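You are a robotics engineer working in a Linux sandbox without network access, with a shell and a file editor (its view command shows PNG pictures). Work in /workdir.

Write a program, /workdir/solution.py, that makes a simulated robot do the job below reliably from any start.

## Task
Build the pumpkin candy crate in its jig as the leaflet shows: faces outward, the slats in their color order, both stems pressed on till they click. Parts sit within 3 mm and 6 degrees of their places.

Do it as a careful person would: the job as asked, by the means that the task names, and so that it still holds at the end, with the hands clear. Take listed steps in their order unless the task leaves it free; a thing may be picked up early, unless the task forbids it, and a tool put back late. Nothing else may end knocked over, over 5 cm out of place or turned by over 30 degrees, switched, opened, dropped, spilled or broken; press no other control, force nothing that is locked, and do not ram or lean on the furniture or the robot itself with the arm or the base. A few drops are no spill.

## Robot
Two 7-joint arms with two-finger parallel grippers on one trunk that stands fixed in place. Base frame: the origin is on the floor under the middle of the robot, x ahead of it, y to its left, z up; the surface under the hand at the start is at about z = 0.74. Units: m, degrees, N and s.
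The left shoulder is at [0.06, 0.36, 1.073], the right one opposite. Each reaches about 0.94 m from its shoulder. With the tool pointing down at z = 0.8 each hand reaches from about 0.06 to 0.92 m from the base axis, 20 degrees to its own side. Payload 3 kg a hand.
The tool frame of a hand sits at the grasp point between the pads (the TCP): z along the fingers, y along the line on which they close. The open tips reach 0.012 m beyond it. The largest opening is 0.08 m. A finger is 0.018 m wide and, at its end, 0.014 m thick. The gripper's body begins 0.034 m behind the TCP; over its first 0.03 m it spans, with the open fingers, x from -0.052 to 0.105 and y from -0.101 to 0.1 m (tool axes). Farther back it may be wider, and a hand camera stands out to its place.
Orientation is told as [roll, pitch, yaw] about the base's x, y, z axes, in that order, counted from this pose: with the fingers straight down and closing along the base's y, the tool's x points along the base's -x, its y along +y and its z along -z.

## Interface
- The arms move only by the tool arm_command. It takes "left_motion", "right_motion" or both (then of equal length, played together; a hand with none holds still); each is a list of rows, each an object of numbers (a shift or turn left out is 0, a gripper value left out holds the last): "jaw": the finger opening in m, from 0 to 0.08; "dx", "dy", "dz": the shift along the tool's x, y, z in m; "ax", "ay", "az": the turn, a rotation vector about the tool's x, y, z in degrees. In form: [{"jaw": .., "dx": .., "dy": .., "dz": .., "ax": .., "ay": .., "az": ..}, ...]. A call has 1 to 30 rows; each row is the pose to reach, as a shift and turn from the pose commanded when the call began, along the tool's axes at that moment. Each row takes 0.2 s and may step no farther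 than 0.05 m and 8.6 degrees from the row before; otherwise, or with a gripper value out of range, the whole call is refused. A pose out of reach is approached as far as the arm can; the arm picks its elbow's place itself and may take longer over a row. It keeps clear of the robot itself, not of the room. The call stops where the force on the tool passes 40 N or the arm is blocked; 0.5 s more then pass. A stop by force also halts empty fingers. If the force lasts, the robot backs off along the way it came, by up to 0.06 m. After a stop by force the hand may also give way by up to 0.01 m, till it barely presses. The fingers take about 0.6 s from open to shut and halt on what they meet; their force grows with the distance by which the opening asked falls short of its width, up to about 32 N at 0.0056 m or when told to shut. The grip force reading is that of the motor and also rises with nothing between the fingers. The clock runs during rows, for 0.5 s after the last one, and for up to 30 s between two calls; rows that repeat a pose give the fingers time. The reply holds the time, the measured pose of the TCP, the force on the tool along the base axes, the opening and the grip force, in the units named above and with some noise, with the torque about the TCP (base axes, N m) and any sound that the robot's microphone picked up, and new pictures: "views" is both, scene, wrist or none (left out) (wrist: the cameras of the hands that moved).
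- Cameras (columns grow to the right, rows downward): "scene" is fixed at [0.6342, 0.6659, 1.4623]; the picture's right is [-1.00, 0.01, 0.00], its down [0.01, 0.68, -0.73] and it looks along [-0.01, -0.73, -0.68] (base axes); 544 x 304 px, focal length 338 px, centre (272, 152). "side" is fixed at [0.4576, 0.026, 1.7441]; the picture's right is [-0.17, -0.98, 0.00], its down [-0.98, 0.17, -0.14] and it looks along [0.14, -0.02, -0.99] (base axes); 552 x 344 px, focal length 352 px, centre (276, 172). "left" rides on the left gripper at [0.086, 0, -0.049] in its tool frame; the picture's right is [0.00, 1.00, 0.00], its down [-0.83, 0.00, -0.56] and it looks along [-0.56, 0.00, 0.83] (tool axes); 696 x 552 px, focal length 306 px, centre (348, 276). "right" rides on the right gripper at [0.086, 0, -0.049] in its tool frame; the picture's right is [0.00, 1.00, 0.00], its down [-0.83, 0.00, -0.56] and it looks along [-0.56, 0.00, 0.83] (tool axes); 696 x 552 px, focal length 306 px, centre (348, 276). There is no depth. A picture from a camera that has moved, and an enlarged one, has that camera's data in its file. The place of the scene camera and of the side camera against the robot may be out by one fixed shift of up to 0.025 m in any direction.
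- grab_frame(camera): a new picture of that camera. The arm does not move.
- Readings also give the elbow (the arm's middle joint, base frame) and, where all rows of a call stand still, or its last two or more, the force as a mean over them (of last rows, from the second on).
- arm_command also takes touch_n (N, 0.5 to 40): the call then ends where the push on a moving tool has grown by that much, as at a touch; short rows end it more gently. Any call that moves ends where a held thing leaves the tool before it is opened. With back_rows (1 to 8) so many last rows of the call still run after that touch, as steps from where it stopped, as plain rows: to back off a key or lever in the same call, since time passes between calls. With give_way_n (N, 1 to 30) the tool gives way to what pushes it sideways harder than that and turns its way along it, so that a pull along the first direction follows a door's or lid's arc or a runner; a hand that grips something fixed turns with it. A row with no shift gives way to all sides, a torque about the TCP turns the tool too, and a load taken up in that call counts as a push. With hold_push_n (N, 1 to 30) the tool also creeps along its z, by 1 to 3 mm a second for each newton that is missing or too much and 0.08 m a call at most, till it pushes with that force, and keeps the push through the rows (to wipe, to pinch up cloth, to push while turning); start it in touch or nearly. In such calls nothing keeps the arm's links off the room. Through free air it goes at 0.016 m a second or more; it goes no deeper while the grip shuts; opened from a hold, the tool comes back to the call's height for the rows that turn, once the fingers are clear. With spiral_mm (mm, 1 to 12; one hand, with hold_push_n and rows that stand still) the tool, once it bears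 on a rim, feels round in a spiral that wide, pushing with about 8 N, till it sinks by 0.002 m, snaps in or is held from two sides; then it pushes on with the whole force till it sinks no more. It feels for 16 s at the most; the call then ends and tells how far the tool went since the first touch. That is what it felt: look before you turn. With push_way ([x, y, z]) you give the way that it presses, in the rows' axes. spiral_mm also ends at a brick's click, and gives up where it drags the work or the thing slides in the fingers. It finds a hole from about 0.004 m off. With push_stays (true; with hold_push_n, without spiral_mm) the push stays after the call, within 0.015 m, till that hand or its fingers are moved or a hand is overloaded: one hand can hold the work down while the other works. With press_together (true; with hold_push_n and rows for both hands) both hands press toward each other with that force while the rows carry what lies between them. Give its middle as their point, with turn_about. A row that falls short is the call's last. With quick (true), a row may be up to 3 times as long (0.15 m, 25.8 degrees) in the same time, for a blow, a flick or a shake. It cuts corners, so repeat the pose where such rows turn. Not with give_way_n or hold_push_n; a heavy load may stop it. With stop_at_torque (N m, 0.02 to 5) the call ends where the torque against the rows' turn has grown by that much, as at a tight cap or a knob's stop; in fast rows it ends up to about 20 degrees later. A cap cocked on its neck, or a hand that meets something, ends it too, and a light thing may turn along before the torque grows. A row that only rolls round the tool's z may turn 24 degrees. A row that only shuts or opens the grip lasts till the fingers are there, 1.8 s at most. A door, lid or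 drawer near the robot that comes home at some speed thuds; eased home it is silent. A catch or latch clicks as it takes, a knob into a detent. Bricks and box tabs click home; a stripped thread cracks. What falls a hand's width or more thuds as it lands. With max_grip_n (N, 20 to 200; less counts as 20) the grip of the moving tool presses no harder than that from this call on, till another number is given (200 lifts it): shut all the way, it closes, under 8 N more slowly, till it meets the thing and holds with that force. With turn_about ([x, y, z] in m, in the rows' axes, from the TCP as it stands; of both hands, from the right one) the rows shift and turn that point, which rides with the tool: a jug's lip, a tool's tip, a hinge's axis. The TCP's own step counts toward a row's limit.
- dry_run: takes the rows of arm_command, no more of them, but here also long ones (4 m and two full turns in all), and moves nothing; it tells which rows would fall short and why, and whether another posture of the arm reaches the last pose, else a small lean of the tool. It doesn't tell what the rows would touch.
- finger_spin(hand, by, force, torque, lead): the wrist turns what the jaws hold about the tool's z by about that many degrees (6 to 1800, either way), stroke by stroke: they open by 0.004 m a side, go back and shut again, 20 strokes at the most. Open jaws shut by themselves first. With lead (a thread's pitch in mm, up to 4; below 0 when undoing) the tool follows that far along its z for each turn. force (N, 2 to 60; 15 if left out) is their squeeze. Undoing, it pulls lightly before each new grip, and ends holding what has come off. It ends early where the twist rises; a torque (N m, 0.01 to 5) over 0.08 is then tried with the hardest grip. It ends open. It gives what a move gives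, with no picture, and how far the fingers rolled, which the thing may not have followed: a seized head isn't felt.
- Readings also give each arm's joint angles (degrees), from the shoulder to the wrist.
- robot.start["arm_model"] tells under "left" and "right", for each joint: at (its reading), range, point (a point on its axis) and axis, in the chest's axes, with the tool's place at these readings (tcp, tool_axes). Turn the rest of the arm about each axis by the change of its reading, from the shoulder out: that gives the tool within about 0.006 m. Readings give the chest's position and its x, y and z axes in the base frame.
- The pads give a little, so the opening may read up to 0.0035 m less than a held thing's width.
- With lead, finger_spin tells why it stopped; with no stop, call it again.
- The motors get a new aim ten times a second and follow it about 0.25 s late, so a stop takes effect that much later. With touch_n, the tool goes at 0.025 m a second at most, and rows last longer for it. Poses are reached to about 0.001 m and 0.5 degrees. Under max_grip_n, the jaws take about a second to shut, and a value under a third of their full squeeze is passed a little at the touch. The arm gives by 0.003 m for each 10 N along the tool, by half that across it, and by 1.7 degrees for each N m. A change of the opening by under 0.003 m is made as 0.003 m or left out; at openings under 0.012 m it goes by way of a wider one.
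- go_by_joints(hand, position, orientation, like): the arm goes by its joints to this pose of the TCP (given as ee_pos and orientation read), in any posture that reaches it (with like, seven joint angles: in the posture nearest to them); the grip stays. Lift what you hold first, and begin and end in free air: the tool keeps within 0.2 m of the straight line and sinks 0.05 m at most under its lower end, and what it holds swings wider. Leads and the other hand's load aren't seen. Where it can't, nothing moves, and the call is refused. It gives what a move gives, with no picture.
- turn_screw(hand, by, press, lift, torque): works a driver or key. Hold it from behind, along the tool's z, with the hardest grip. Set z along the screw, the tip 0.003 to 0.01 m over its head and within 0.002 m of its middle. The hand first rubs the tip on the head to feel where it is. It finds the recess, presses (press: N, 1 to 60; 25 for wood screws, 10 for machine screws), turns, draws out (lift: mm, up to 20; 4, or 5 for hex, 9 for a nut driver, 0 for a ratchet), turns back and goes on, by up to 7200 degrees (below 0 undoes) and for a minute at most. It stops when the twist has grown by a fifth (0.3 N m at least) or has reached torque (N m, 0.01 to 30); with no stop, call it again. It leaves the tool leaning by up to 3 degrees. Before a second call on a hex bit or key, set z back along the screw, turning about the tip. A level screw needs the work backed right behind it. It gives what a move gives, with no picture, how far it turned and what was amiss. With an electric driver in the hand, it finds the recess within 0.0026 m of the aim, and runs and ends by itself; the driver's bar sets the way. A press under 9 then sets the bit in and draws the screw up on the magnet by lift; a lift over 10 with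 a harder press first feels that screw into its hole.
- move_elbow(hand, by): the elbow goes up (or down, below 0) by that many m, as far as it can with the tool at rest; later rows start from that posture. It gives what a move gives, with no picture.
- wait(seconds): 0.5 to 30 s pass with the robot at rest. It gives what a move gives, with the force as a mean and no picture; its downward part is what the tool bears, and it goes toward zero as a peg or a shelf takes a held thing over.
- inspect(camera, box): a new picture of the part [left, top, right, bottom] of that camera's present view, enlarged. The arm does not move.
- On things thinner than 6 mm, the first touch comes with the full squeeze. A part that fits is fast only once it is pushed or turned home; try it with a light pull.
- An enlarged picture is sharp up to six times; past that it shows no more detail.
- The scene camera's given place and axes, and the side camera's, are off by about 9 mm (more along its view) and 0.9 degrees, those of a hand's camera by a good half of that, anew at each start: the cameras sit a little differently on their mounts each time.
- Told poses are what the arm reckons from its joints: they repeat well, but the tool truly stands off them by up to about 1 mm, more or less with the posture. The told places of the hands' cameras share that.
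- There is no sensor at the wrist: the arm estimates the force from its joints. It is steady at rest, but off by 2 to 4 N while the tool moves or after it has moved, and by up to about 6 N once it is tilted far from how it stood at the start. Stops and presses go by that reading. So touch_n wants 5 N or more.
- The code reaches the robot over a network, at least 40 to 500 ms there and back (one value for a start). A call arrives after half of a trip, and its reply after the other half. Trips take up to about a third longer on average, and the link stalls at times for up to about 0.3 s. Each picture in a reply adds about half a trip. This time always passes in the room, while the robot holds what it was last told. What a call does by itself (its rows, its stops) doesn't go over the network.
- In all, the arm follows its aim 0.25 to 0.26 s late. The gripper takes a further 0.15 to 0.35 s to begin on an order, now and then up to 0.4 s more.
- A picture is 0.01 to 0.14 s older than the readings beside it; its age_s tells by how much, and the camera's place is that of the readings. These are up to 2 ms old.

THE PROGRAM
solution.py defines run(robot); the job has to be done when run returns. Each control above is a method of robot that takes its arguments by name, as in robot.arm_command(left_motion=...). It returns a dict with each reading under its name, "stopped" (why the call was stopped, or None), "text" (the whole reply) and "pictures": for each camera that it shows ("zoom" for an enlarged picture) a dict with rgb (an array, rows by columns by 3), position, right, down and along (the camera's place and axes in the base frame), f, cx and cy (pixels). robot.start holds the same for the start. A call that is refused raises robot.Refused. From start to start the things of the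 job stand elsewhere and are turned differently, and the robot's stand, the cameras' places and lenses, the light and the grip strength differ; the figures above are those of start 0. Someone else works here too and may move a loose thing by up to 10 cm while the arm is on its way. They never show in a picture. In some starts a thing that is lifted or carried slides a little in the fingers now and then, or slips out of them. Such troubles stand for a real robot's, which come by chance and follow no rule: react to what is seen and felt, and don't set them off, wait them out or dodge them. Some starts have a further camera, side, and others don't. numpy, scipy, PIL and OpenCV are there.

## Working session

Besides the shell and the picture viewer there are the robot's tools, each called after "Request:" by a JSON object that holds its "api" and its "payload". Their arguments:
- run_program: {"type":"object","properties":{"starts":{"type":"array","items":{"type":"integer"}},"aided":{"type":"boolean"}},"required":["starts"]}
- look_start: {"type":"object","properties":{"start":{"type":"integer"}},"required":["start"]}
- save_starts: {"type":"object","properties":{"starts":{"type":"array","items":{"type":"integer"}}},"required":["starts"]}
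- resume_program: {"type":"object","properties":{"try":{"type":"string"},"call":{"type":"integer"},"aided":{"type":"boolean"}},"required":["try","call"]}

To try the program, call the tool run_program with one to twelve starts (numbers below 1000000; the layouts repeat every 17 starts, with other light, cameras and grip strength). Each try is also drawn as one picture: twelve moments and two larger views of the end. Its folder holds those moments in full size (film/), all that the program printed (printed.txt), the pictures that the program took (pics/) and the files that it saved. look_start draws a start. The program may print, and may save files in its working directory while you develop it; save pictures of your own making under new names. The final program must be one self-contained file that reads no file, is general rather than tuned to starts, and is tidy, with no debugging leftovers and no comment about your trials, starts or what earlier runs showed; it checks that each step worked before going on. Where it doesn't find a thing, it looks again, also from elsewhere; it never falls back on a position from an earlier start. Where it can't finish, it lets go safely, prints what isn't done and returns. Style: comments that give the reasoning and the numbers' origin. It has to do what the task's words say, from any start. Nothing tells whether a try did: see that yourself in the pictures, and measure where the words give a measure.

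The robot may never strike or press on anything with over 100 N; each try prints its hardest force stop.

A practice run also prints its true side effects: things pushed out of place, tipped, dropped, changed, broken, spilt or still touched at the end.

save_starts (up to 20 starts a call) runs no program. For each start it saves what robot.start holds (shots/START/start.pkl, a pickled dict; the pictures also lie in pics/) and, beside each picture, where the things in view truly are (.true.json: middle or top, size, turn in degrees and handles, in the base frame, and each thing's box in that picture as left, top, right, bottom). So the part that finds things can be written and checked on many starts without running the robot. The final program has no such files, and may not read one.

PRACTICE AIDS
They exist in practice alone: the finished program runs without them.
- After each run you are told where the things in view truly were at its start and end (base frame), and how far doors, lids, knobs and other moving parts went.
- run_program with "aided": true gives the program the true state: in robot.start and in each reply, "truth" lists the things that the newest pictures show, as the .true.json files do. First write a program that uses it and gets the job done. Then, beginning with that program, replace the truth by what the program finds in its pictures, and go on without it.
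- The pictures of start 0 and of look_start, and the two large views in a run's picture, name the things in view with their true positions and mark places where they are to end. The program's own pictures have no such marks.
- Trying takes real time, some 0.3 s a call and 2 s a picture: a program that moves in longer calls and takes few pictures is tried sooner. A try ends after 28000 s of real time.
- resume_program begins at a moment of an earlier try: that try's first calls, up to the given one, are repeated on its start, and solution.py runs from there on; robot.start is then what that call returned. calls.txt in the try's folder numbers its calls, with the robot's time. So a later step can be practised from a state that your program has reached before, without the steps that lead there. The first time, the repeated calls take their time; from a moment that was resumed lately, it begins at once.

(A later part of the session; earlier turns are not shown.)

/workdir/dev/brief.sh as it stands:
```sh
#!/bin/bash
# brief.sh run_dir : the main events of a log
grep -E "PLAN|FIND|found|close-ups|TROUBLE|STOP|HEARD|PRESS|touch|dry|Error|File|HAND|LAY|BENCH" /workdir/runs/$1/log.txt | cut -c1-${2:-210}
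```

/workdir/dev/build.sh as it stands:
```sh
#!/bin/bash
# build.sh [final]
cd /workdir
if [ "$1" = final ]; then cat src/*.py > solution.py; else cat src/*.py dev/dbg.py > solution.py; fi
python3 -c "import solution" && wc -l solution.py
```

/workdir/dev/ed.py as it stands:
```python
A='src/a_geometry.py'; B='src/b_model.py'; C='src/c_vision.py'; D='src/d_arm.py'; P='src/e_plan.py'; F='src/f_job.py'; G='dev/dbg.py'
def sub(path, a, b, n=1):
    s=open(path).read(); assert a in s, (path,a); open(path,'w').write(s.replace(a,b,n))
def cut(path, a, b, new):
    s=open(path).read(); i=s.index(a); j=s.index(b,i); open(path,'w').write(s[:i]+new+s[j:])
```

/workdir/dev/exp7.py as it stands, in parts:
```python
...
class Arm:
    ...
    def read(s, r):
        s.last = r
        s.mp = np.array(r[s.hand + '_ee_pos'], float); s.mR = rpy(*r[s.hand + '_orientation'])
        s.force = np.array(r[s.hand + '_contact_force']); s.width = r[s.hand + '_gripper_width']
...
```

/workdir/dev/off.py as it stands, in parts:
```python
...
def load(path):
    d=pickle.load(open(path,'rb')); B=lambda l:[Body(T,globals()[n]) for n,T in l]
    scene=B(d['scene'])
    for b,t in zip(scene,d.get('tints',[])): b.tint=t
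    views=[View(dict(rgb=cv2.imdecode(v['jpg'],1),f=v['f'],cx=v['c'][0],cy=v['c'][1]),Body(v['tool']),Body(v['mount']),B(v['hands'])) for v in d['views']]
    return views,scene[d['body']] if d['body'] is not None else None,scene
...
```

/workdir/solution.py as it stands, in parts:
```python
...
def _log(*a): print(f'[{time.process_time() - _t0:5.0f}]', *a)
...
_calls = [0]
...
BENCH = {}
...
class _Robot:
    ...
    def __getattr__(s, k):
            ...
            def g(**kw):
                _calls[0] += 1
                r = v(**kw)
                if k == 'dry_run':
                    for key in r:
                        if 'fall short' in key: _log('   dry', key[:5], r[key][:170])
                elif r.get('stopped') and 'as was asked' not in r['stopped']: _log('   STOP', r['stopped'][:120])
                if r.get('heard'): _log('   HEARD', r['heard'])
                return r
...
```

Request:
{"api": "run_program", "payload": {"starts": [0,1,4]}}

```text
start 0: the program ran to its end; ended at 1019 s after 522 calls; force stops 1, the hardest at 48 N; side effects: cr black1 is still touched; cr end1 is still touched; picture: runs/015_start0/film.png
truly, at the start (base frame, m): pumpkin end middle [0.766, -0.18, 0.815], turned 90.0 degrees; crate divider middle [0.606, -0.18, 0.794], turned -90.0 degrees; pumpkin end middle [0.766, -0.265, 0.815], turned -90.0 degrees; crate divider middle [0.606, -0.265, 0.794], turned -90.0 degrees; black crate slat middle [0.66, 0.245, 0.765], turned -90.0 degrees; black crate slat middle [0.786, 0.245, 0.765], turned -90.0 degrees; green crate slat middle [0.576, 0.245, 0.765], turned -90.0 degrees; green crate slat middle [0.702, 0.245, 0.765], turned -90.0 degrees; purple crate slat middle [0.618, 0.245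, 0.765], turned -90.0 degrees; purple crate slat middle [0.744, 0.245, 0.765], turned -90.0 degrees; dowel handle middle [0.595, 0.01, 0.765], turned -90.0 degrees; pumpkin stem middle [0.596, 0.132, 0.772], turned -90.0 degrees; pumpkin stem middle [0.631, -0.102, 0.76], turned 105.0 degrees; folded orange t-shirt middle [0.706, 0.496, 0.771], turned -89.0 degrees; folded orange t-shirt middle [0.716, 0.5, 0.75], turned -91.0 degrees; crate assembly board middle [0.701, 0.01, 0.753], turned -90.0 degrees
truly, at the end (base frame, m): pumpkin end middle [0.752, -0.072, 0.817], turned -90.0 degrees; crate divider middle [0.606, -0.18, 0.794], turned -90.0 degrees; pumpkin end middle [0.751, 0.092, 0.817], turned 90.0 degrees; crate divider middle [0.606, -0.265, 0.794], turned -90.0 degrees; black crate slat middle [0.65, -0.026, 0.822], turned -92.0 degrees; black crate slat middle [0.704, 0.01, 0.782], turned -90.0 degrees; green crate slat middle [0.576, 0.245, 0.765], turned -90.0 degrees; green crate slat middle [0.702, 0.245, 0.765], turned -90.0 degrees; purple crate slat middle [0.618, 0.245, 0.765], turned -90.0 degrees; purple crate slat middle [0.744, 0.245, 0.765], turned -90.0 degrees; dowel handle middle [0.595, 0.01, 0.765], turned -90.0 degrees; pumpkin stem middle [0.644, 0.079, 0.76], turned -103.0 degrees; pumpkin stem middle [0.631, -0.102, 0.76], turned 105.0 degrees; crate assembly board middle [0.701, 0.01, 0.753], turned -90.0 degrees; crate floor middle [0.751, 0.01, 0.759], turned -90.0 degrees; pumpkin lid middle [0.786, -0.415, 0.777], turned -90.0 degrees
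placed 3 calls 522 cpu 258 | he black slat could not be put in place | [  258]    STOP stopped in row 10 (right hand): the force on the tool passed its limit at 48 N (the readings are from after the stop); t | [  258] call 522 TROUBLE the right arm did not get there: stopped in row 10 (right hand): the force on the tool passed its limit at 48 N (the readings are from after the stop); the commanded pose is now the measured one

start 1: the program ran to its end; ended at 1349 s after 728 calls; force stops 1, the hardest at 58 N; side effects: cr green1 is still touched; cr green2 is still touched; picture: runs/015_start1/film.png
truly, at the start (base frame, m): pumpkin end middle [0.766, -0.18, 0.815], turned 90.0 degrees; crate divider middle [0.606, -0.18, 0.794], turned -90.0 degrees; pumpkin end middle [0.766, -0.265, 0.815], turned -90.0 degrees; crate divider middle [0.606, -0.265, 0.794], turned -90.0 degrees; black crate slat middle [0.66, 0.245, 0.765], turned -90.0 degrees; black crate slat middle [0.786, 0.245, 0.765], turned -90.0 degrees; green crate slat middle [0.576, 0.245, 0.765], turned -90.0 degrees; green crate slat middle [0.702, 0.245, 0.765], turned -90.0 degrees; purple crate slat middle [0.618, 0.245, 0.765], turned -90.0 degrees; purple crate slat middle [0.744, 0.245, 0.765], turned -90.0 degrees; dowel handle middle [0.595, 0.01, 0.765], turned -90.0 degrees; pumpkin stem middle [0.596, 0.132, 0.772], turned -90.0 degrees; pumpkin stem middle [0.919, -0.128, 0.751], turned -172.0 degrees; crate assembly board middle [0.701, 0.01, 0.753], turned -90.0 degrees; crate floor middle [0.751, 0.01, 0.759], turned -90.0 degrees; pumpkin lid middle [0.786, -0.415, 0.777], turned -90.0 degrees
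truly, at the end (base frame, m): pumpkin end middle [0.751, 0.092, 0.817], turned 90.0 degrees; crate divider middle [0.606, -0.18, 0.794], turned -90.0 degrees; pumpkin end middle [0.751, -0.071, 0.817], turned -90.0 degrees; crate divider middle [0.606, -0.265, 0.794], turned -90.0 degrees; black crate slat middle [0.703, 0.01, 0.782], turned -90.0 degrees; black crate slat middle [0.799, 0.011, 0.782], turned -90.0 degrees; green crate slat middle [0.696, 0.131, 0.855], turned -159.0 degrees; green crate slat middle [0.704, 0.01, 0.808], turned -90.0 degrees; purple crate slat middle [0.618, 0.245, 0.765], turned -90.0 degrees; purple crate slat middle [0.744, 0.245, 0.765], turned -90.0 degrees; dowel handle middle [0.595, 0.01, 0.765], turned -90.0 degrees; pumpkin stem middle [0.596, 0.132, 0.772], turned -90.0 degrees; pumpkin stem middle [0.641, -0.071, 0.76], turned 176.0 degrees; crate floor middle [0.751, 0.011, 0.759], turned -90.0 degrees; crate assembly board middle [0.701, 0.01, 0.753], turned -90.0 degrees; crate leaflet middle [1.045, 0.085, 0.873], turned -97.0 degrees
placed 5 calls 728 cpu 312 | he green slat could not be put in place | [  312]    STOP stopped in row 15 (right hand): the force on the tool passed its limit at 58 N (the readings are from after the stop); t | [  312] call 728 TROUBLE the right arm did not get there: stopped in row 15 (right hand): the force on the tool passed its limit at 58 N (the readings are from after the stop); the commanded pose is now the measured one

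start 4: the program ran to its end; ended at 985 s after 429 calls; force stops 0; side effects: none; picture: runs/015_start4/film.png
truly, at the start (base frame, m): pumpkin end middle [0.766, -0.13, 0.815], turned 90.0 degrees; crate divider middle [0.606, -0.13, 0.794], turned -90.0 degrees; pumpkin end middle [0.766, -0.215, 0.815], turned -90.0 degrees; crate divider middle [0.606, -0.215, 0.794], turned -90.0 degrees; black crate slat middle [0.66, 0.295, 0.765], turned -90.0 degrees; black crate slat middle [0.786, 0.295, 0.765], turned -90.0 degrees; green crate slat middle [0.576, 0.295, 0.765], turned -90.0 degrees; green crate slat middle [0.702, 0.295, 0.765], turned -90.0 degrees; purple crate slat middle [0.618, 0.295, 0.765], turned -90.0 degrees; purple crate slat middle [0.744, 0.295, 0.765], turned -90.0 degrees; dowel handle middle [0.595, 0.06, 0.765], turned -90.0 degrees; pumpkin stem middle [0.563, 0.182, 0.76], turned 170.0 degrees; pumpkin stem middle [0.757, -0.081, 0.76], turned 3.0 degrees; crate floor middle [0.751, 0.06, 0.759], turned -90.0 degrees; crate assembly board middle [0.701, 0.06, 0.753], turned -90.0 degrees; pumpkin lid middle [0.786, -0.365, 0.777], turned -90.0 degrees
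truly, at the end (base frame, m): pumpkin end middle [0.75, 0.143, 0.817], turned 90.0 degrees; crate divider middle [0.606, -0.13, 0.794], turned -90.0 degrees; pumpkin end middle [0.642, 0.113, 0.822], turned 0.0 degrees; crate divider middle [0.606, -0.215, 0.794], turned -90.0 degrees; black crate slat middle [0.66, 0.295, 0.765], turned -90.0 degrees; black crate slat middle [0.786, 0.295, 0.765], turned -90.0 degrees; green crate slat middle [0.576, 0.295, 0.765], turned -90.0 degrees; green crate slat middle [0.702, 0.295, 0.765], turned -90.0 degrees; purple crate slat middle [0.618, 0.295, 0.765], turned -90.0 degrees; purple crate slat middle [0.744, 0.295, 0.765], turned -90.0 degrees; dowel handle middle [0.595, 0.06, 0.765], turned -90.0 degrees; pumpkin stem middle [0.563, 0.182, 0.76], turned 169.0 degrees; pumpkin stem middle [0.643, -0.019, 0.76], turned 130.0 degrees
placed 1 calls 429 cpu 212 | [  116] call 125 TROUBLE the fingers did not close on it | [  140] call 147 TROUBLE the fingers did not close on it | [  212] call 424 TROUBLE the end could not be put in place | Not finished: the end could not be put in place
```

```bash
cd /workdir && sed -i 's/PLAN|FIND/PLAN|insert|FIND/' dev/brief.sh && dev/brief.sh 015_start0 200 | grep -v dry | head -70
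```

```text
[   12] call 37 FIND stem
[   29]   close-ups of [-156.  121.    4.] 4
[   50]   found [-155.1, 121.9, -5.8, 0.2, -0.2, 118.3] axis [ 0. -0.  1.]
[   50] call 49 FIND stem
[   67]   close-ups of [-122. -113.  -10.] 4
[   86]   found [-111.5, -111.9, -6.5, 180.0, 76.7, 3.3] axis [-0.97 -0.06 -0.23]
[   87] call 66 PLAN stem right cost 23.3 drop 0 w 25 grip [-6.0, 0.0, 17.0, -0.0, 66.0, 180.0] from [-152.2, 116.6, 11.2, -0.4, 66.2, -62.1] to [-117.9, 80.0, -4.7, 0.0, -37.0, -0.0] slack 71 137
[   88] call 74 LAY [-100.0, 80.0, -6.7, 180.0, 77.0, -0.0]
[   88] call 79 FIND stem
[   89]   close-ups of [-112.   80.   -0.] 4
[  107]   found [-98.7, 67.0, -6.2, 180.0, 76.5, -12.3] axis [-0.95  0.21 -0.23]
[  113] call 101 PLAN end right cost 4.8 drop 0 w 20 grip [0.0, 0.0, 93.0, 0.0, -20.0, 0.0] from [15.0, -190.0, 91.0, 0.0, -20.0, 0.0] to [0.0, 82.0, 93.0, 0.0, -20.0, 0.0] slack 140 35
[  115] call 110 HANDOVER end left cost 16.1 drop 0 w 20 grip [47.1, 0.0, 88.9, 0.0, -65.0, 180.0] from [-170.9, 12.5, 157.5, 0.0, -42.5, -90.0] to [-47.1, -82.0, 88.9, 0.0, -65.0, -0.0] slack 248 134
[  116] call 122 insert end left cost 3.2 drop 0 w 20 grip [47.1, 0.0, 88.9, 0.0, -65.0, 180.0] from [-170.5, 11.0, 158.4, 0.1, -42.4, -90.5] to [-47.1, -82.0, 88.9, 0.0, -65.0, -0.0] slack 246 134
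[  130] call 150 PLAN end right cost 13.1 drop 0 w 20 grip [0.0, 0.0, 89.0, 0.0, 10.0, 180.0] from [15.0, -275.0, 87.0, -0.0, 10.0, -0.0] to [0.0, 82.0, 89.0, 0.0, 10.0, 180.0] slack 58 10
[  131] call 158 HANDOVER end left cost 28.0 drop 0 w 20 grip [-62.8, 0.0, 54.0, -0.0, 70.0, 180.0] from [-150.6, 18.9, 157.2, 0.0, 30.0, 55.0] to [-62.8, 82.0, 54.0, -0.0, 70.0, 180.0] slack 157 216
[  133] call 172 HANDOVER end right cost 7.4 drop 0.0 w 20 grip [0.0, 0.0, 89.0, 0.0, -10.0, 180.0] from [-191.5, -39.5, 149.8, 0.0, -40.0, 55.0] to None slack 311 311
[  135] call 184 HANDOVER end left cost 17.4 drop 0 w 20 grip [-47.1, 0.0, 88.9, 0.0, -65.0, 0.0] from [-170.9, 10.9, 161.2, -0.0, -37.5, -90.0] to [-47.1, 82.0, 88.9, 0.0, -65.0, 0.0] slack 243 214
[  137] call 195 insert end left cost 3.2 drop 0 w 20 grip [-47.1, 0.0, 88.9, 0.0, -65.0, 0.0] from [-171.1, 11.5, 160.6, 0.3, -37.6, -90.2] to [-47.1, 82.0, 88.9, 0.0, -65.0, 0.0] slack 244 214
[  152] call 223 PLAN black slat left cost 21.3 drop 4 w 6 grip [47.0, 0.0, 12.0, 0.0, -0.0, 180.0] from [35.0, 282.0, 8.0, 0.0, -0.0, -90.0] to [48.0, 47.1, 29.0, 0.0, -0.0, -89.8] slack 72 5
[  153] call 234 insert black slat left cost 5.8 drop 4 w 6 grip [47.0, -0.0, 12.0, 0.0, -0.0, 180.0] from [34.6, 281.0, 33.3, 0.6, -0.0, -90.0] to [-48.1, 47.0, 29.0, 0.0, -0.0, -89.7] slack 77 93
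[  161] call 258 PLAN black slat left cost 21.0 drop 4 w 6 grip [47.0, 0.0, 12.0, 0.0, -0.0, 180.0] from [-91.0, 282.0, 8.0, 0.0, -0.0, -90.0] to [48.4, 46.9, 29.0, 0.0, -0.0, -90.0] slack 196 5
[  165] call 268 HANDOVER black slat right cost 8.6 drop 0.0 w 6 grip [-47.0, 0.0, 9.0, 0.0, -20.0, -0.0] from [-170.9, -56.6, 157.1, -0.0, -10.0, 90.0] to None slack 215 215
[  170] call 282 HANDOVER black slat left cost 21.9 drop 8 w 6 grip [47.0, 0.0, 9.0, 0.0, -0.0, 180.0] from [-170.9, 36.3, 142.2, 0.0, -10.0, -90.0] to [48.2, 47.2, 30.0, 0.0, -0.0, -89.9] slack 216 5
[  175] call 295 HANDOVER black slat right cost 8.6 drop 0.0 w 6 grip [-47.0, 0.0, 9.0, 0.0, -20.0, -0.0] from [-170.9, -56.3, 158.6, -0.0, -10.0, 90.0] to None slack 215 215
[  180] call 309 HANDOVER black slat left cost 21.8 drop 8 w 6 grip [47.0, 0.0, 9.0, 0.0, -0.0, 180.0] from [-170.9, 36.3, 142.2, 0.0, -10.0, -90.0] to [48.2, 47.3, 30.0, 0.0, -0.0, -89.9] slack 216 5
[  185] call 322 HANDOVER black slat right cost 8.6 drop 0.0 w 6 grip [-47.0, 0.0, 9.0, 0.0, -20.0, -0.0] from [-170.9, -56.3, 158.6, -0.0, -10.0, 90.0] to None slack 215 215
[  190] call 336 HANDOVER black slat left cost 21.8 drop 8 w 6 grip [47.0, 0.0, 9.0, 0.0, -0.0, 180.0] from [-170.9, 36.3, 142.2, 0.0, -10.0, -90.0] to [48.2, 47.2, 30.0, 0.0, -0.0, -89.9] slack 216 5
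[  196] call 349 HANDOVER black slat right cost 8.6 drop 0.0 w 6 grip [-47.0, 0.0, 9.0, 0.0, -20.0, -0.0] from [-170.9, -56.3, 158.6, -0.0, -10.0, 90.0] to None slack 215 215
[  201] call 363 HANDOVER black slat left cost 21.8 drop 8 w 6 grip [47.0, 0.0, 9.0, 0.0, -0.0, 180.0] from [-170.9, 36.3, 142.2, 0.0, -10.0, -90.0] to [48.3, 47.4, 30.0, 0.0, -0.0, -89.9] slack 216 5
[  206] call 376 HANDOVER black slat right cost 8.6 drop 0.0 w 6 grip [-47.0, 0.0, 9.0, 0.0, -20.0, -0.0] from [-170.9, -56.3, 158.6, -0.0, -10.0, 90.0] to None slack 215 215
[  211] call 390 HANDOVER black slat left cost 21.8 drop 8 w 6 grip [47.0, 0.0, 9.0, 0.0, -0.0, 180.0] from [-170.9, 36.3, 142.2, 0.0, -10.0, -90.0] to [48.2, 47.5, 30.0, 0.0, -0.0, -89.9] slack 216 5
[  216] call 403 HANDOVER black slat right cost 8.6 drop 0.0 w 6 grip [-47.0, 0.0, 9.0, 0.0, -20.0, -0.0] from [-170.9, -56.3, 158.6, -0.0, -10.0, 90.0] to None slack 215 215
[  221] call 417 HANDOVER black slat left cost 21.8 drop 8 w 6 grip [47.0, 0.0, 9.0, 0.0, -0.0, 180.0] from [-170.9, 36.3, 142.2, 0.0, -10.0, -90.0] to [48.2, 47.3, 30.0, 0.0, -0.0, -90.0] slack 216 5
[  227] call 430 HANDOVER black slat right cost 8.6 drop 0.0 w 6 grip [-47.0, 0.0, 9.0, 0.0, -20.0, -0.0] from [-170.9, -56.3, 158.6, -0.0, -10.0, 90.0] to None slack 215 215
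[  231] call 444 HANDOVER black slat left cost 21.8 drop 8 w 6 grip [47.0, 0.0, 9.0, 0.0, -0.0, 180.0] from [-170.9, 36.3, 142.2, 0.0, -10.0, -90.0] to [48.2, 47.4, 30.0, 0.0, -0.0, -89.9] slack 216 5
[  236] call 457 HANDOVER black slat right cost 8.6 drop 0.0 w 6 grip [-47.0, 0.0, 9.0, 0.0, -20.0, -0.0] from [-170.9, -56.3, 158.6, -0.0, -10.0, 90.0] to None slack 215 215
[  241] call 471 HANDOVER black slat left cost 21.8 drop 8 w 6 grip [47.0, 0.0, 9.0, 0.0, -0.0, 180.0] from [-170.9, 36.3, 142.2, 0.0, -10.0, -90.0] to [48.2, 47.4, 30.0, 0.0, -0.0, -89.9] slack 216 5
[  246] call 484 HANDOVER black slat right cost 8.6 drop 0.0 w 6 grip [-47.0, 0.0, 9.0, 0.0, -20.0, -0.0] from [-170.9, -56.3, 158.6, -0.0, -10.0, 90.0] to None slack 215 215
[  252] call 498 HANDOVER black slat left cost 21.8 drop 8 w 6 grip [47.0, 0.0, 9.0, 0.0, -0.0, 180.0] from [-170.9, 36.3, 142.2, 0.0, -10.0, -90.0] to [48.2, 47.4, 30.0, 0.0, -0.0, -89.9] slack 216 5
[  257] call 511 HANDOVER black slat right cost 8.6 drop 0.0 w 6 grip [-47.0, 0.0, 9.0, 0.0, -20.0, -0.0] from [-170.9, -56.3, 158.6, -0.0, -10.0, 90.0] to None slack 215 215
[  258] call 521 TROUBLE the black slat could not be put in place
[  258] call 521 LAY [-110.0, -40.0, 5.0, -0.7, 8.8, 90.1]
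[  258]    STOP stopped in row 10 (right hand): the force on the tool passed its limit at 48 N (the readings are from after the stop); t
[  258] call 522 TROUBLE the right arm did not get there: stopped in row 10 (right hand): the force on the tool passed its limit at 48 N (the readings are from after the stop); the commanded pose is n
```

```bash
cd /workdir && dev/brief.sh 015_start4 200 | grep -v dry | head -50
```

```text
[   12] call 37 FIND stem
[   30]   close-ups of [   7. -139.  -10.] 4
[   49]   found [1.3, -148.6, -6.9, -180.0, 76.8, -126.7] axis [ 0.58  0.78 -0.23]
[   49] call 49 FIND stem
[   67]   close-ups of [-188.  123.  -10.] 4
[   87]   found [-183.4, 113.8, -6.8, -180.0, 77.0, -59.5] axis [-0.5   0.84 -0.22]
[   97] call 72 PLAN end right cost 9.9 drop 0 w 20 grip [0.0, 0.0, 99.0, 0.0, -30.0, 0.0] from [15.0, -190.0, 97.0, 0.0, -30.0, 0.0] to [0.0, 82.0, 99.0, 0.0, -30.0, 0.0] slack 148 25
[   98] call 79 insert end right cost 2.0 drop 0 w 20 grip [0.0, 0.0, 99.0, 0.0, -30.0, 0.0] from [16.2, -190.3, 121.3, -0.0, -30.6, -0.4] to [0.0, 82.0, 99.0, 0.0, -30.0, 0.0] slack 150 25
[  103]    touch right [-0.5  2.6  2.2]
[  115] call 118 PLAN stem right cost 11.5 drop 0 w 30 grip [-5.2, 0.9, 8.5, -114.8, -57.5, 111.3] from [6.3, -140.4, -3.7, 0.1, 0.2, 83.3] to [-109.5, 79.1, -3.5, 0.0, 0.0, -150.0] slack 48 34
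[  116] call 125 TROUBLE the fingers did not close on it
[  116] call 125 FIND stem
[  116]   close-ups of [   9. -139.   -0.] 4
[  136]   found [4.6, -148.6, -6.9, -180.0, 76.9, -104.2] axis [ 0.24  0.94 -0.23]
[  140] call 140 PLAN stem right cost 16.8 drop 0 w 30 grip [-5.2, 0.9, 8.5, -114.8, -57.5, 111.3] from [6.0, -139.2, -3.7, 0.0, 0.0, 105.8] to [-109.5, 79.1, -3.5, 0.0, 0.0, -150.0] slack 48 34
[  140] call 147 TROUBLE the fingers did not close on it
[  140] call 147 FIND stem
[  141]   close-ups of [   7. -138.   -0.] 4
[  148]   found [9.3, -149.7, -6.8, 180.0, 76.9, -85.8] axis [-0.07  0.97 -0.23]
[  151] call 169 PLAN stem right cost 6.8 drop 0 w 26 grip [-5.4, 0.0, 9.0, 180.0, 77.0, -0.0] from [8.6, -139.7, -3.6, 0.0, -0.1, -85.8] to [-110.0, -80.0, -3.5, 0.0, -0.0, -0.0] slack 46 125
[  152] call 177 LAY [-100.0, -80.0, -6.7, 180.0, 77.0, -0.0]
[  152] call 181 FIND stem
[  152]   close-ups of [-111.  -79.   -0.] 4
[  173]   found [-99.6, -79.7, -6.8, 180.0, 76.8, -0.0] axis [-0.97  0.   -0.23]
[  180] call 198 PLAN end right cost 0.6 drop 0 w 20 grip [0.0, 0.0, 89.0, 0.0, -0.0, 180.0] from [15.0, -275.0, 87.0, 0.0, -0.0, -0.0] to [0.0, -82.0, 89.0, 0.0, -0.0, -0.0] slack 86 38
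[  181] call 206 HANDOVER end left cost 10.0 drop 0.0 w 20 grip [-49.5, 0.0, 8.5, 180.0, -45.0, 180.0] from [-170.8, -13.2, 157.9, -0.0, -67.5, -90.0] to None slack 265 265
[  183] call 218 HANDOVER end right cost 5.4 drop 0 w 20 grip [0.0, 0.0, 89.0, 0.0, -0.0, 180.0] from [-170.8, -106.5, 142.9, 0.0, -67.5, 90.0] to [0.0, -82.0, 89.0, 0.0, -0.0, -0.0] slack 263 38
[  184] call 230 HANDOVER end left cost 10.0 drop 0.0 w 20 grip [-49.5, 0.0, 8.5, 180.0, -45.0, 180.0] from [-170.8, -13.2, 157.9, -0.0, -67.5, -90.0] to None slack 265 265
[  185] call 241 HANDOVER end right cost 5.4 drop 0 w 20 grip [0.0, 0.0, 89.0, 0.0, -0.0, 180.0] from [-170.8, -106.5, 142.9, 0.0, -67.5, 90.0] to [0.0, -82.0, 89.0, 0.0, -0.0, -0.0] slack 263 38
[  187] call 253 HANDOVER end left cost 10.0 drop 0.0 w 20 grip [-49.5, 0.0, 8.5, 180.0, -45.0, 180.0] from [-170.8, -13.2, 157.9, -0.0, -67.5, -90.0] to None slack 265 265
[  189] call 264 HANDOVER end right cost 5.4 drop 0 w 20 grip [0.0, 0.0, 89.0, 0.0, -0.0, 180.0] from [-170.8, -106.5, 142.9, 0.0, -67.5, 90.0] to [0.0, -82.0, 89.0, 0.0, -0.0, -0.0] slack 263 38
[  191] call 276 HANDOVER end left cost 10.0 drop 0.0 w 20 grip [-49.5, 0.0, 8.5, 180.0, -45.0, 180.0] from [-170.8, -13.2, 157.9, -0.0, -67.5, -90.0] to None slack 265 265
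[  192] call 287 HANDOVER end right cost 5.4 drop 0 w 20 grip [0.0, 0.0, 89.0, 0.0, -0.0, 180.0] from [-170.8, -106.5, 142.9, 0.0, -67.5, 90.0] to [0.0, -82.0, 89.0, 0.0, -0.0, -0.0] slack 263 38
[  194] call 299 HANDOVER end left cost 10.0 drop 0.0 w 20 grip [-49.5, 0.0, 8.5, 180.0, -45.0, 180.0] from [-170.8, -13.2, 157.9, -0.0, -67.5, -90.0] to None slack 265 265
[  195] call 310 HANDOVER end right cost 5.4 drop 0 w 20 grip [0.0, 0.0, 89.0, 0.0, -0.0, 180.0] from [-170.8, -106.5, 142.9, 0.0, -67.5, 90.0] to [0.0, -82.0, 89.0, 0.0, -0.0, -0.0] slack 263 38
[  197] call 322 HANDOVER end left cost 10.0 drop 0.0 w 20 grip [-49.5, 0.0, 8.5, 180.0, -45.0, 180.0] from [-170.8, -13.2, 157.9, -0.0, -67.5, -90.0] to None slack 265 265
[  198] call 333 HANDOVER end right cost 5.4 drop 0 w 20 grip [0.0, 0.0, 89.0, 0.0, -0.0, 180.0] from [-170.8, -106.5, 142.9, 0.0, -67.5, 90.0] to [0.0, -82.0, 89.0, 0.0, -0.0, -0.0] slack 263 38
[  200] call 345 HANDOVER end left cost 10.0 drop 0.0 w 20 grip [-49.5, 0.0, 8.5, 180.0, -45.0, 180.0] from [-170.8, -13.2, 157.9, -0.0, -67.5, -90.0] to None slack 265 265
[  202] call 356 HANDOVER end right cost 5.4 drop 0 w 20 grip [0.0, 0.0, 89.0, 0.0, -0.0, 180.0] from [-170.8, -106.5, 142.9, 0.0, -67.5, 90.0] to [0.0, -82.0, 89.0, 0.0, -0.0, -0.0] slack 263 38
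[  204] call 368 HANDOVER end left cost 10.0 drop 0.0 w 20 grip [-49.5, 0.0, 8.5, 180.0, -45.0, 180.0] from [-170.8, -13.2, 157.9, -0.0, -67.5, -90.0] to None slack 265 265
[  205] call 379 HANDOVER end right cost 5.4 drop 0 w 20 grip [0.0, 0.0, 89.0, 0.0, -0.0, 180.0] from [-170.8, -106.5, 142.9, 0.0, -67.5, 90.0] to [0.0, -82.0, 89.0, 0.0, -0.0, -0.0] slack 263 38
[  207] call 391 HANDOVER end left cost 10.0 drop 0.0 w 20 grip [-49.5, 0.0, 8.5, 180.0, -45.0, 180.0] from [-170.8, -13.2, 157.9, -0.0, -67.5, -90.0] to None slack 265 265
[  208] call 402 HANDOVER end right cost 5.4 drop 0 w 20 grip [0.0, 0.0, 89.0, 0.0, -0.0, 180.0] from [-170.8, -106.5, 142.9, 0.0, -67.5, 90.0] to [0.0, -82.0, 89.0, 0.0, -0.0, -0.0] slack 263 38
[  210] call 414 HANDOVER end left cost 10.0 drop 0.0 w 20 grip [-49.5, 0.0, 8.5, 180.0, -45.0, 180.0] from [-170.8, -13.2, 157.9, -0.0, -67.5, -90.0] to None slack 265 265
[  212] call 424 TROUBLE the end could not be put in place
[  212] call 424 LAY [-108.6, 96.4, 33.6, 0.6, 67.3, -89.5]
```

```bash
cd /workdir && dev/brief.sh 015_start4 260 | sed -n '/call 198 PLAN/,/call 241/p'; dev/brief.sh 015_start0 260 | sed -n '/call 101 PLAN/,/call 122/p'; echo; dev/brief.sh 015_start1 200 | grep -v dry | sed -n '5,24p'
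```

```text
[  180] call 198 PLAN end right cost 0.6 drop 0 w 20 grip [0.0, 0.0, 89.0, 0.0, -0.0, 180.0] from [15.0, -275.0, 87.0, 0.0, -0.0, -0.0] to [0.0, -82.0, 89.0, 0.0, -0.0, -0.0] slack 86 38
[  180]    dry right row 1, 2 (row 1: joint 1 at its end (1 is at the shoulder); short by 0.04 m and 0.0 degrees; another posture of the arm reaches the last pose)
[  181] call 206 HANDOVER end left cost 10.0 drop 0.0 w 20 grip [-49.5, 0.0, 8.5, 180.0, -45.0, 180.0] from [-170.8, -13.2, 157.9, -0.0, -67.5, -90.0] to None slack 265 265
[  183] call 218 HANDOVER end right cost 5.4 drop 0 w 20 grip [0.0, 0.0, 89.0, 0.0, -0.0, 180.0] from [-170.8, -106.5, 142.9, 0.0, -67.5, 90.0] to [0.0, -82.0, 89.0, 0.0, -0.0, -0.0] slack 263 38
[  184]    dry right row 3, 4 (row 3: joint 1 at its end (1 is at the shoulder); short by 0.013 m and 8.0 degrees; another posture of the arm reaches the last pose)
[  184] call 230 HANDOVER end left cost 10.0 drop 0.0 w 20 grip [-49.5, 0.0, 8.5, 180.0, -45.0, 180.0] from [-170.8, -13.2, 157.9, -0.0, -67.5, -90.0] to None slack 265 265
[  185] call 241 HANDOVER end right cost 5.4 drop 0 w 20 grip [0.0, 0.0, 89.0, 0.0, -0.0, 180.0] from [-170.8, -106.5, 142.9, 0.0, -67.5, 90.0] to [0.0, -82.0, 89.0, 0.0, -0.0, -0.0] slack 263 38
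[  113] call 101 PLAN end right cost 4.8 drop 0 w 20 grip [0.0, 0.0, 93.0, 0.0, -20.0, 0.0] from [15.0, -190.0, 91.0, 0.0, -20.0, 0.0] to [0.0, 82.0, 93.0, 0.0, -20.0, 0.0] slack 140 35
[  114]    dry right row 1, 2 (row 1: joint 1 at its end (1 is at the shoulder); short by 0.088 m and 0.0 degrees; another posture of the arm reaches the last pose)
[  115] call 110 HANDOVER end left cost 16.1 drop 0 w 20 grip [47.1, 0.0, 88.9, 0.0, -65.0, 180.0] from [-170.9, 12.5, 157.5, 0.0, -42.5, -90.0] to [-47.1, -82.0, 88.9, 0.0, -65.0, -0.0] slack 248 134
[  116] call 122 insert end left cost 3.2 drop 0 w 20 grip [47.1, 0.0, 88.9, 0.0, -65.0, 180.0] from [-170.5, 11.0, 158.4, 0.1, -42.4, -90.5] to [-47.1, -82.0, 88.9, 0.0, -65.0, -0.0] slack 246 134

[   56]   close-ups of [ 167. -136.  -18.] 2
[   65]   found [169.9, -147.0, -15.5, -180.0, 76.7, -79.3] axis [-0.18  0.96 -0.23]
[   66] call 64 PLAN end right cost 4.8 drop 0 w 20 grip [0.0, 0.0, 93.0, 0.0, -20.0, 0.0] from [15.0, -190.0, 91.0, 0.0, -20.0, 0.0] to [0.0, 82.0, 93.0, 0.0, -20.0, 0.0] slack 140 35
[   66] call 71 insert end right cost 0.8 drop 0 w 20 grip [-0.0, 0.0, 93.0, 0.0, -20.0, 0.0] from [15.4, -189.9, 115.4, -0.1, -20.5, -0.1] to [-0.0, 82.0, 93.0, 0.0, -20.0, 0.0] slack 143 35
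[   74] call 92 PLAN stem right cost 33.5 drop 0 w 39 grip [-5.6, 5.9, 10.0, -88.8, -19.7, 46.5] from [162.0, -137.2, -12.3, 0.4, 45.1, 176.0] to [-115.9, -79.0, -3.5, -0.0, 45.0, 165.0] slack 3 218
[   75] call 95 TROUBLE nothing of it is in view
[   75] call 100 LAY [-110.0, -90.0, -6.7, 180.0, 77.0, -90.0]
[   75] call 105 FIND stem
[   76]   close-ups of [-110.  -79.   -0.] 4
[   96]   found [-110.4, -90.7, -6.9, -180.0, 76.9, -90.0] axis [ 0.    0.97 -0.23]
[   99] call 122 PLAN end right cost 0.6 drop 0 w 20 grip [0.0, 0.0, 89.0, 0.0, -0.0, 180.0] from [15.0, -275.0, 87.0, 0.0, -0.0, -0.0] to [0.0, -82.0, 89.0, 0.0, -0.0, -0.0] slack 95 59
[  100] call 129 insert end right cost 0.6 drop 0 w 20 grip [-0.0, 0.0, 89.0, 0.0, -0.0, 180.0] from [15.7, -275.1, 111.7, -0.3, 0.1, -0.1] to [0.0, -82.0, 89.0, 0.0, -0.0, -0.0] slack 94 59
[  120] call 165 PLAN black slat left cost 20.9 drop 4 w 6 grip [47.0, 0.0, 12.0, 0.0, -0.0, 180.0] from [35.0, 282.0, 8.0, 0.0, -0.0, -90.0] to [47.8, 47.3, 29.0, 0.0, -0.0, -89.9] slack 72 6
[  121] call 173 insert black slat left cost 12.5 drop 4 w 6 grip [47.0, -0.0, 12.0, 0.0, -0.0, 180.0] from [34.8, 281.4, 33.4, -0.2, 0.2, -89.7] to [47.8, 47.3, 29.0, 0.0, -0.0, -89.9] slack 74 6
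[  130] call 200 PLAN black slat left cost 11.8 drop 0 w 6 grip [47.0, 0.0, 12.0, 0.0, 15.0, 180.0] from [-91.0, 282.0, 8.0, 0.0, 15.0, -90.0] to [-48.2, 46.3, 25.0, 0.0, 15.0, -89.6] slack 187 67
[  131] call 207 insert black slat left cost 0.7 drop 0 w 6 grip [47.0, -0.0, 12.0, 0.0, 15.0, 180.0] from [-90.2, 281.9, 33.2, 0.2, 15.4, -89.9] to [-48.2, 46.3, 25.0, 0.0, 15.0, -89.6] slack 190 67
[  131]    STOP stopped in row 10 (left hand): the held thing left the tool; the commanded pose is now the measured one
[  131]    HEARD thud
[  131] call 208 TROUBLE it slipped from the fingers
[  131] call 208 FIND black slat
```

```bash
cd /workdir && ls runs/015_start4 | grep -v '^v' ; sed -n '196,208p' runs/015_start4/calls.txt | cut -c1-250; python3 - <<'EOF'
import pickle
s=pickle.load(open('/workdir/shots/0/start.pkl','rb'))
for k,v in s['arm_model']['right'].items(): print(k,v)
EOF
grep -h "dry" runs/01[1-5]_*/log.txt | sed -E 's/.*dry (left|right) +row [0-9, ]*\(row [0-9]+: //; s/[0-9.]+ m and [0-9.]+ deg/X/' | cut -c1-150| sort | uniq -c | sort -rn | head -20; dev/brief.sh 015_start1 200 | sed -n '/call 208 FIND/,$p' | grep -v dry | head -24
```

```text
calls.txt
film
film.png
log.txt
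pics
printed.txt
solution.py
196 469.6 s dry_run
197 473.1 s dry_run
198 475.9 s dry_run
199 479.8 s arm_command
200 480.1 s inspect
201 482.2 s arm_command
202 485.4 s arm_command
203 487.6 s arm_command
204 490.0 s arm_command
205 490.2 s dry_run
206 491.0 s dry_run
207 496.3 s arm_command
208 498.6 s arm_command
at [7.77, -11.81, 6.87, 129.31, 1.57, 62.42, 13.76]
range [[-164.0, 164.0], [-99.0, 99.0], [-164.0, 164.0], [6.0, 174.0], [-164.0, 164.0], [-33.0, 179.0], [-209.0, 119.0]]
point [[0.06, -0.36, 0.0], [0.06, -0.36, 0.0], [-0.0041, -0.3687, 0.3093], [0.074, -0.3481, 0.3261], [0.4412, -0.2559, 0.2214], [0.4412, -0.2559, 0.2214], [0.5266, -0.2349, 0.1144]]
axis [[0.0, 0.0, 1.0], [-0.1352, 0.9908, 0.0], [-0.2028, -0.0277, 0.9788], [-0.2502, 0.9679, -0.0245], [0.8609, 0.2109, -0.4629], [-0.238, 0.9713, -0.0001], [0.0001, -0.0001, -1.0]]
slides [False, False, False, False, False, False, False]
tcp [0.5266, -0.2349, 0.0144]
tool_axes [[-1.0, -0.0002, -0.0001], [-0.0002, 1.0, -0.0001], [0.0001, -0.0001, -1.0]]
     75 joint 1 at its end (1 is at the shoulder); short by Xrees; another posture of the arm reaches the last pose)
     60 the arm would meet the other arm; short by Xrees; another posture of the arm reaches the last pose)
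     26 the arm would meet the other arm; short by Xrees; no clear posture reaches the last pose from here; it does with the tool turned by [0.0, 
      2 the arm would meet the other arm; short by Xrees; no clear posture reaches the last pose from here)
      2 joint 1, 7 at its end (1 is at the shoulder); short by Xrees; another posture of the arm reaches the last pose)
      1 the arm would meet the other arm; short by Xrees; no clear posture reaches the last pose from here; it does with the tool turned by [13.0,
      1 joint 6, 7 at its end (1 is at the shoulder); short by Xrees; another posture of the arm reaches the last pose)
[  131] call 208 FIND black slat
[  132]   close-ups of [-77. 158.   0.] 4
[  156]   found [-72.0, 192.9, -5.6, -90.0, -8.6, -89.7] axis [ 1.  0. -0.]
[  156] call 223 PLAN black slat left cost 17.0 drop 0.0 w 26 grip [50.0, -5.0, 0.0, 90.0, 0.0, -0.0] from [-71.8, 144.2, 6.8, -0.0, -8.6, -89.7] to None slack 155 155
[  157] call 230 TROUBLE the fingers did not close on it
[  157] call 230 FIND black slat
[  158]   close-ups of [-76. 189.  -0.] 4
[  166]   found [-76.4, 193.4, 4.6, 0.4, -8.5, -89.4] axis [-0.01  0.15  0.99]
[  168] call 247 PLAN black slat left cost 18.5 drop 0 w 6 grip [47.0, 0.0, 12.0, 0.0, 15.0, 180.0] from [-76.0, 148.7, 23.4, -0.5, 23.5, 90.5] to [-48.6, 46.6, 25.0, -0.0, 15.0, -89.4] slack 174 68
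[  173] call 259 HANDOVER black slat right cost 20.1 drop 8 w 6 grip [20.0, -0.0, -12.0, -180.0, -20.0, -180.0] from [-170.7, -22.8, 163.7, -0.0, -72.5, 90.0] to [-47.9, -20.6, 33.0, 0.0, 20.0, 90.6] 
[  174] call 263 TROUBLE nothing of it is in view
[  180] call 273 HANDOVER black slat left cost 3.1 drop 0.0 w 6 grip [-32.0, 0.0, 9.0, 0.0, 15.0, 180.0] from [-170.7, -0.8, 177.2, 0.0, -72.5, -90.0] to None slack 256 256
[  185] call 284 HANDOVER black slat right cost 10.5 drop 0.0 w 26 grip [50.0, 5.0, -0.0, 90.0, 0.0, 180.0] from [-205.0, -31.5, 141.9, 44.0, -10.5, 24.8] to None slack 249 249
[  202] call 299 HANDOVER black slat left cost 11.5 drop 8 w 6 grip [-47.0, 0.0, 9.0, -0.0, 5.0, -0.0] from [-125.2, 7.3, 149.2, 45.0, 0.0, -161.2] to [-48.6, 46.7, 30.0, 0.0, 5.0, -89.7] slack 238 85
[  203] call 311 insert black slat left cost 8.6 drop 8 w 6 grip [-47.0, 0.0, 9.0, -0.0, 5.0, -0.0] from [-125.8, 5.8, 151.7, 44.9, 0.1, -161.0] to [-48.5, 46.8, 30.0, 0.0, 5.0, -89.7] slack 238 85
[  211] call 342 PLAN green slat left cost 7.3 drop 0 w 6 grip [32.0, 0.0, 9.0, 0.0, -10.0, 180.0] from [-49.0, 267.0, 5.0, 0.0, -10.0, -90.0] to [47.6, 32.0, 48.0, 0.0, -10.0, -89.8] slack 155 14
[  212] call 350 insert green slat left cost 0.7 drop 0 w 6 grip [32.0, -0.0, 9.0, 0.0, -10.0, 180.0] from [-48.8, 267.0, 29.8, -0.3, -9.9, -89.9] to [-48.6, 31.6, 48.0, 0.0, -10.0, -89.7] slack 158 1
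[  219] call 373 PLAN green slat left cost 7.6 drop 0 w 6 grip [32.0, 0.0, 9.0, 0.0, -10.0, 180.0] from [-175.0, 267.0, 5.0, 0.0, -10.0, -90.0] to [47.8, 31.9, 48.0, 0.0, -10.0, -89.8] slack 278 14
[  224] call 384 HANDOVER green slat right cost 10.5 drop 0.0 w 26 grip [-50.0, 5.0, 0.0, -90.0, -0.0, 0.0] from [-134.9, -29.8, 144.3, -44.6, -7.1, 158.2] to None slack 241 241
[  233] call 460 HANDOVER green slat left cost 14.7 drop 4 w 6 grip [20.0, -0.0, -9.0, -180.0, 20.0, -180.0] from [-142.6, 9.0, 160.4, 45.0, -0.0, -168.5] to [47.6, 19.8, 52.0, 0.0, -20.0, -89.5] slac
[  239] call 478 HANDOVER green slat right cost 11.0 drop 0.0 w 6 grip [-68.0, 0.0, -9.0, 180.0, 30.0, 0.0] from [-170.7, -54.0, 154.6, 0.0, -25.0, 90.0] to None slack 237 237
[  242] call 491 HANDOVER green slat left cost 7.3 drop 0 w 6 grip [32.0, -0.0, -9.0, -180.0, 10.0, -180.0] from [-170.7, 39.0, 142.1, -0.0, -20.0, -90.0] to [47.7, 32.1, 48.0, 0.0, -10.0, -89.7] slac
[  247] call 506 HANDOVER green slat right cost 10.5 drop 0.0 w 26 grip [-50.0, 5.0, 0.0, -90.0, -0.0, 0.0] from [-206.5, -29.8, 144.3, 44.6, -7.1, 21.8] to None slack 249 249
[  251] call 520 HANDOVER green slat left cost 9.4 drop 0 w 6 grip [32.0, -0.0, -9.0, -180.0, 10.0, -180.0] from [-134.9, 9.4, 157.1, 45.0, -0.0, -165.3] to [47.7, 32.3, 48.0, 0.0, -10.0, -89.6] slack
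```

```bash
cd /workdir && cat > /tmp/e.py <<'EOF'
exec(open('dev/ed.py').read())
sub(G,"                if r.get('heard'):","""                if k in ('arm_command', 'go_by_joints', 'move_elbow'):
                    side = kw.get('hand') or ('left' if 'left_motion' in kw else 'right')
                    _log('      J', _calls[0], side, np.round(r[side + '_joint angles']).astype(int).tolist(), 'elbow', r[side + '_elbow'], 'at', r[side + '_ee_pos'], r[side + '_orientation'])
                if _calls[0] > BENCH.get('stop', 1e9): raise RuntimeError('enough')
                if r.get('heard'):""")
EOF
python3 /tmp/e.py && dev/build.sh && echo "BENCH.update(stop=125)" >> solution.py
```

```text
1449 solution.py
```

Request:
{"api": "run_program", "payload": {"starts": [0], "aided": true}}

```text
start 0: the program ran to its end; ended at 262 s after 126 calls; force stops 0; side effects: cr end2 is still touched; picture: runs/016_start0/film.png
truly, at the start (base frame, m): pumpkin end middle [0.766, -0.18, 0.815], turned 90.0 degrees; crate divider middle [0.606, -0.18, 0.794], turned -90.0 degrees; pumpkin end middle [0.766, -0.265, 0.815], turned -90.0 degrees; crate divider middle [0.606, -0.265, 0.794], turned -90.0 degrees; black crate slat middle [0.66, 0.245, 0.765], turned -90.0 degrees; black crate slat middle [0.786, 0.245, 0.765], turned -90.0 degrees; green crate slat middle [0.576, 0.245, 0.765], turned -90.0 degrees; green crate slat middle [0.702, 0.245, 0.765], turned -90.0 degrees; purple crate slat middle [0.618, 0.245, 0.765], turned -90.0 degrees; purple crate slat middle [0.744, 0.245, 0.765], turned -90.0 degrees; dowel handle middle [0.595, 0.01, 0.765], turned -90.0 degrees; pumpkin stem middle [0.596, 0.132, 0.772], turned -90.0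 degrees; pumpkin stem middle [0.631, -0.102, 0.76], turned 105.0 degrees; folded orange t-shirt middle [0.706, 0.496, 0.771], turned -89.0 degrees; folded orange t-shirt middle [0.716, 0.5, 0.75], turned -91.0 degrees; crate assembly board middle [0.701, 0.01, 0.753], turned -90.0 degrees
truly, at the end (base frame, m): pumpkin end middle [0.751, 0.093, 0.817], turned 91.0 degrees; crate divider middle [0.606, -0.18, 0.794], turned -90.0 degrees; pumpkin end middle [0.751, -0.07, 0.832], turned -90.0 degrees; crate divider middle [0.606, -0.265, 0.794], turned -90.0 degrees; black crate slat middle [0.66, 0.245, 0.765], turned -90.0 degrees; black crate slat middle [0.786, 0.245, 0.765], turned -90.0 degrees; green crate slat middle [0.576, 0.245, 0.765], turned -90.0 degrees; green crate slat middle [0.702, 0.245, 0.765], turned -90.0 degrees; purple crate slat middle [0.618, 0.245, 0.765], turned -90.0 degrees; purple crate slat middle [0.744, 0.245, 0.765], turned -90.0 degrees; dowel handle middle [0.595, 0.01, 0.765], turned -90.0 degrees; pumpkin stem middle [0.596, 0.132, 0.772], turned -90.0 degrees; pumpkin stem middle [0.631, -0.102, 0.76], turned 105.0 degrees; crate floor middle [0.751, 0.011, 0.759], turned -90.0 degrees; crate assembly board middle [0.701, 0.01, 0.753], turned -90.0 degrees; crate leaflet middle [1.021, 0.074, 0.873], turned -102.0 degrees
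placed 1 calls 126 cpu 103 |     if _calls[0] > BENCH.get('stop', 1e9): raise RuntimeError('enough') | RuntimeError: enough
```

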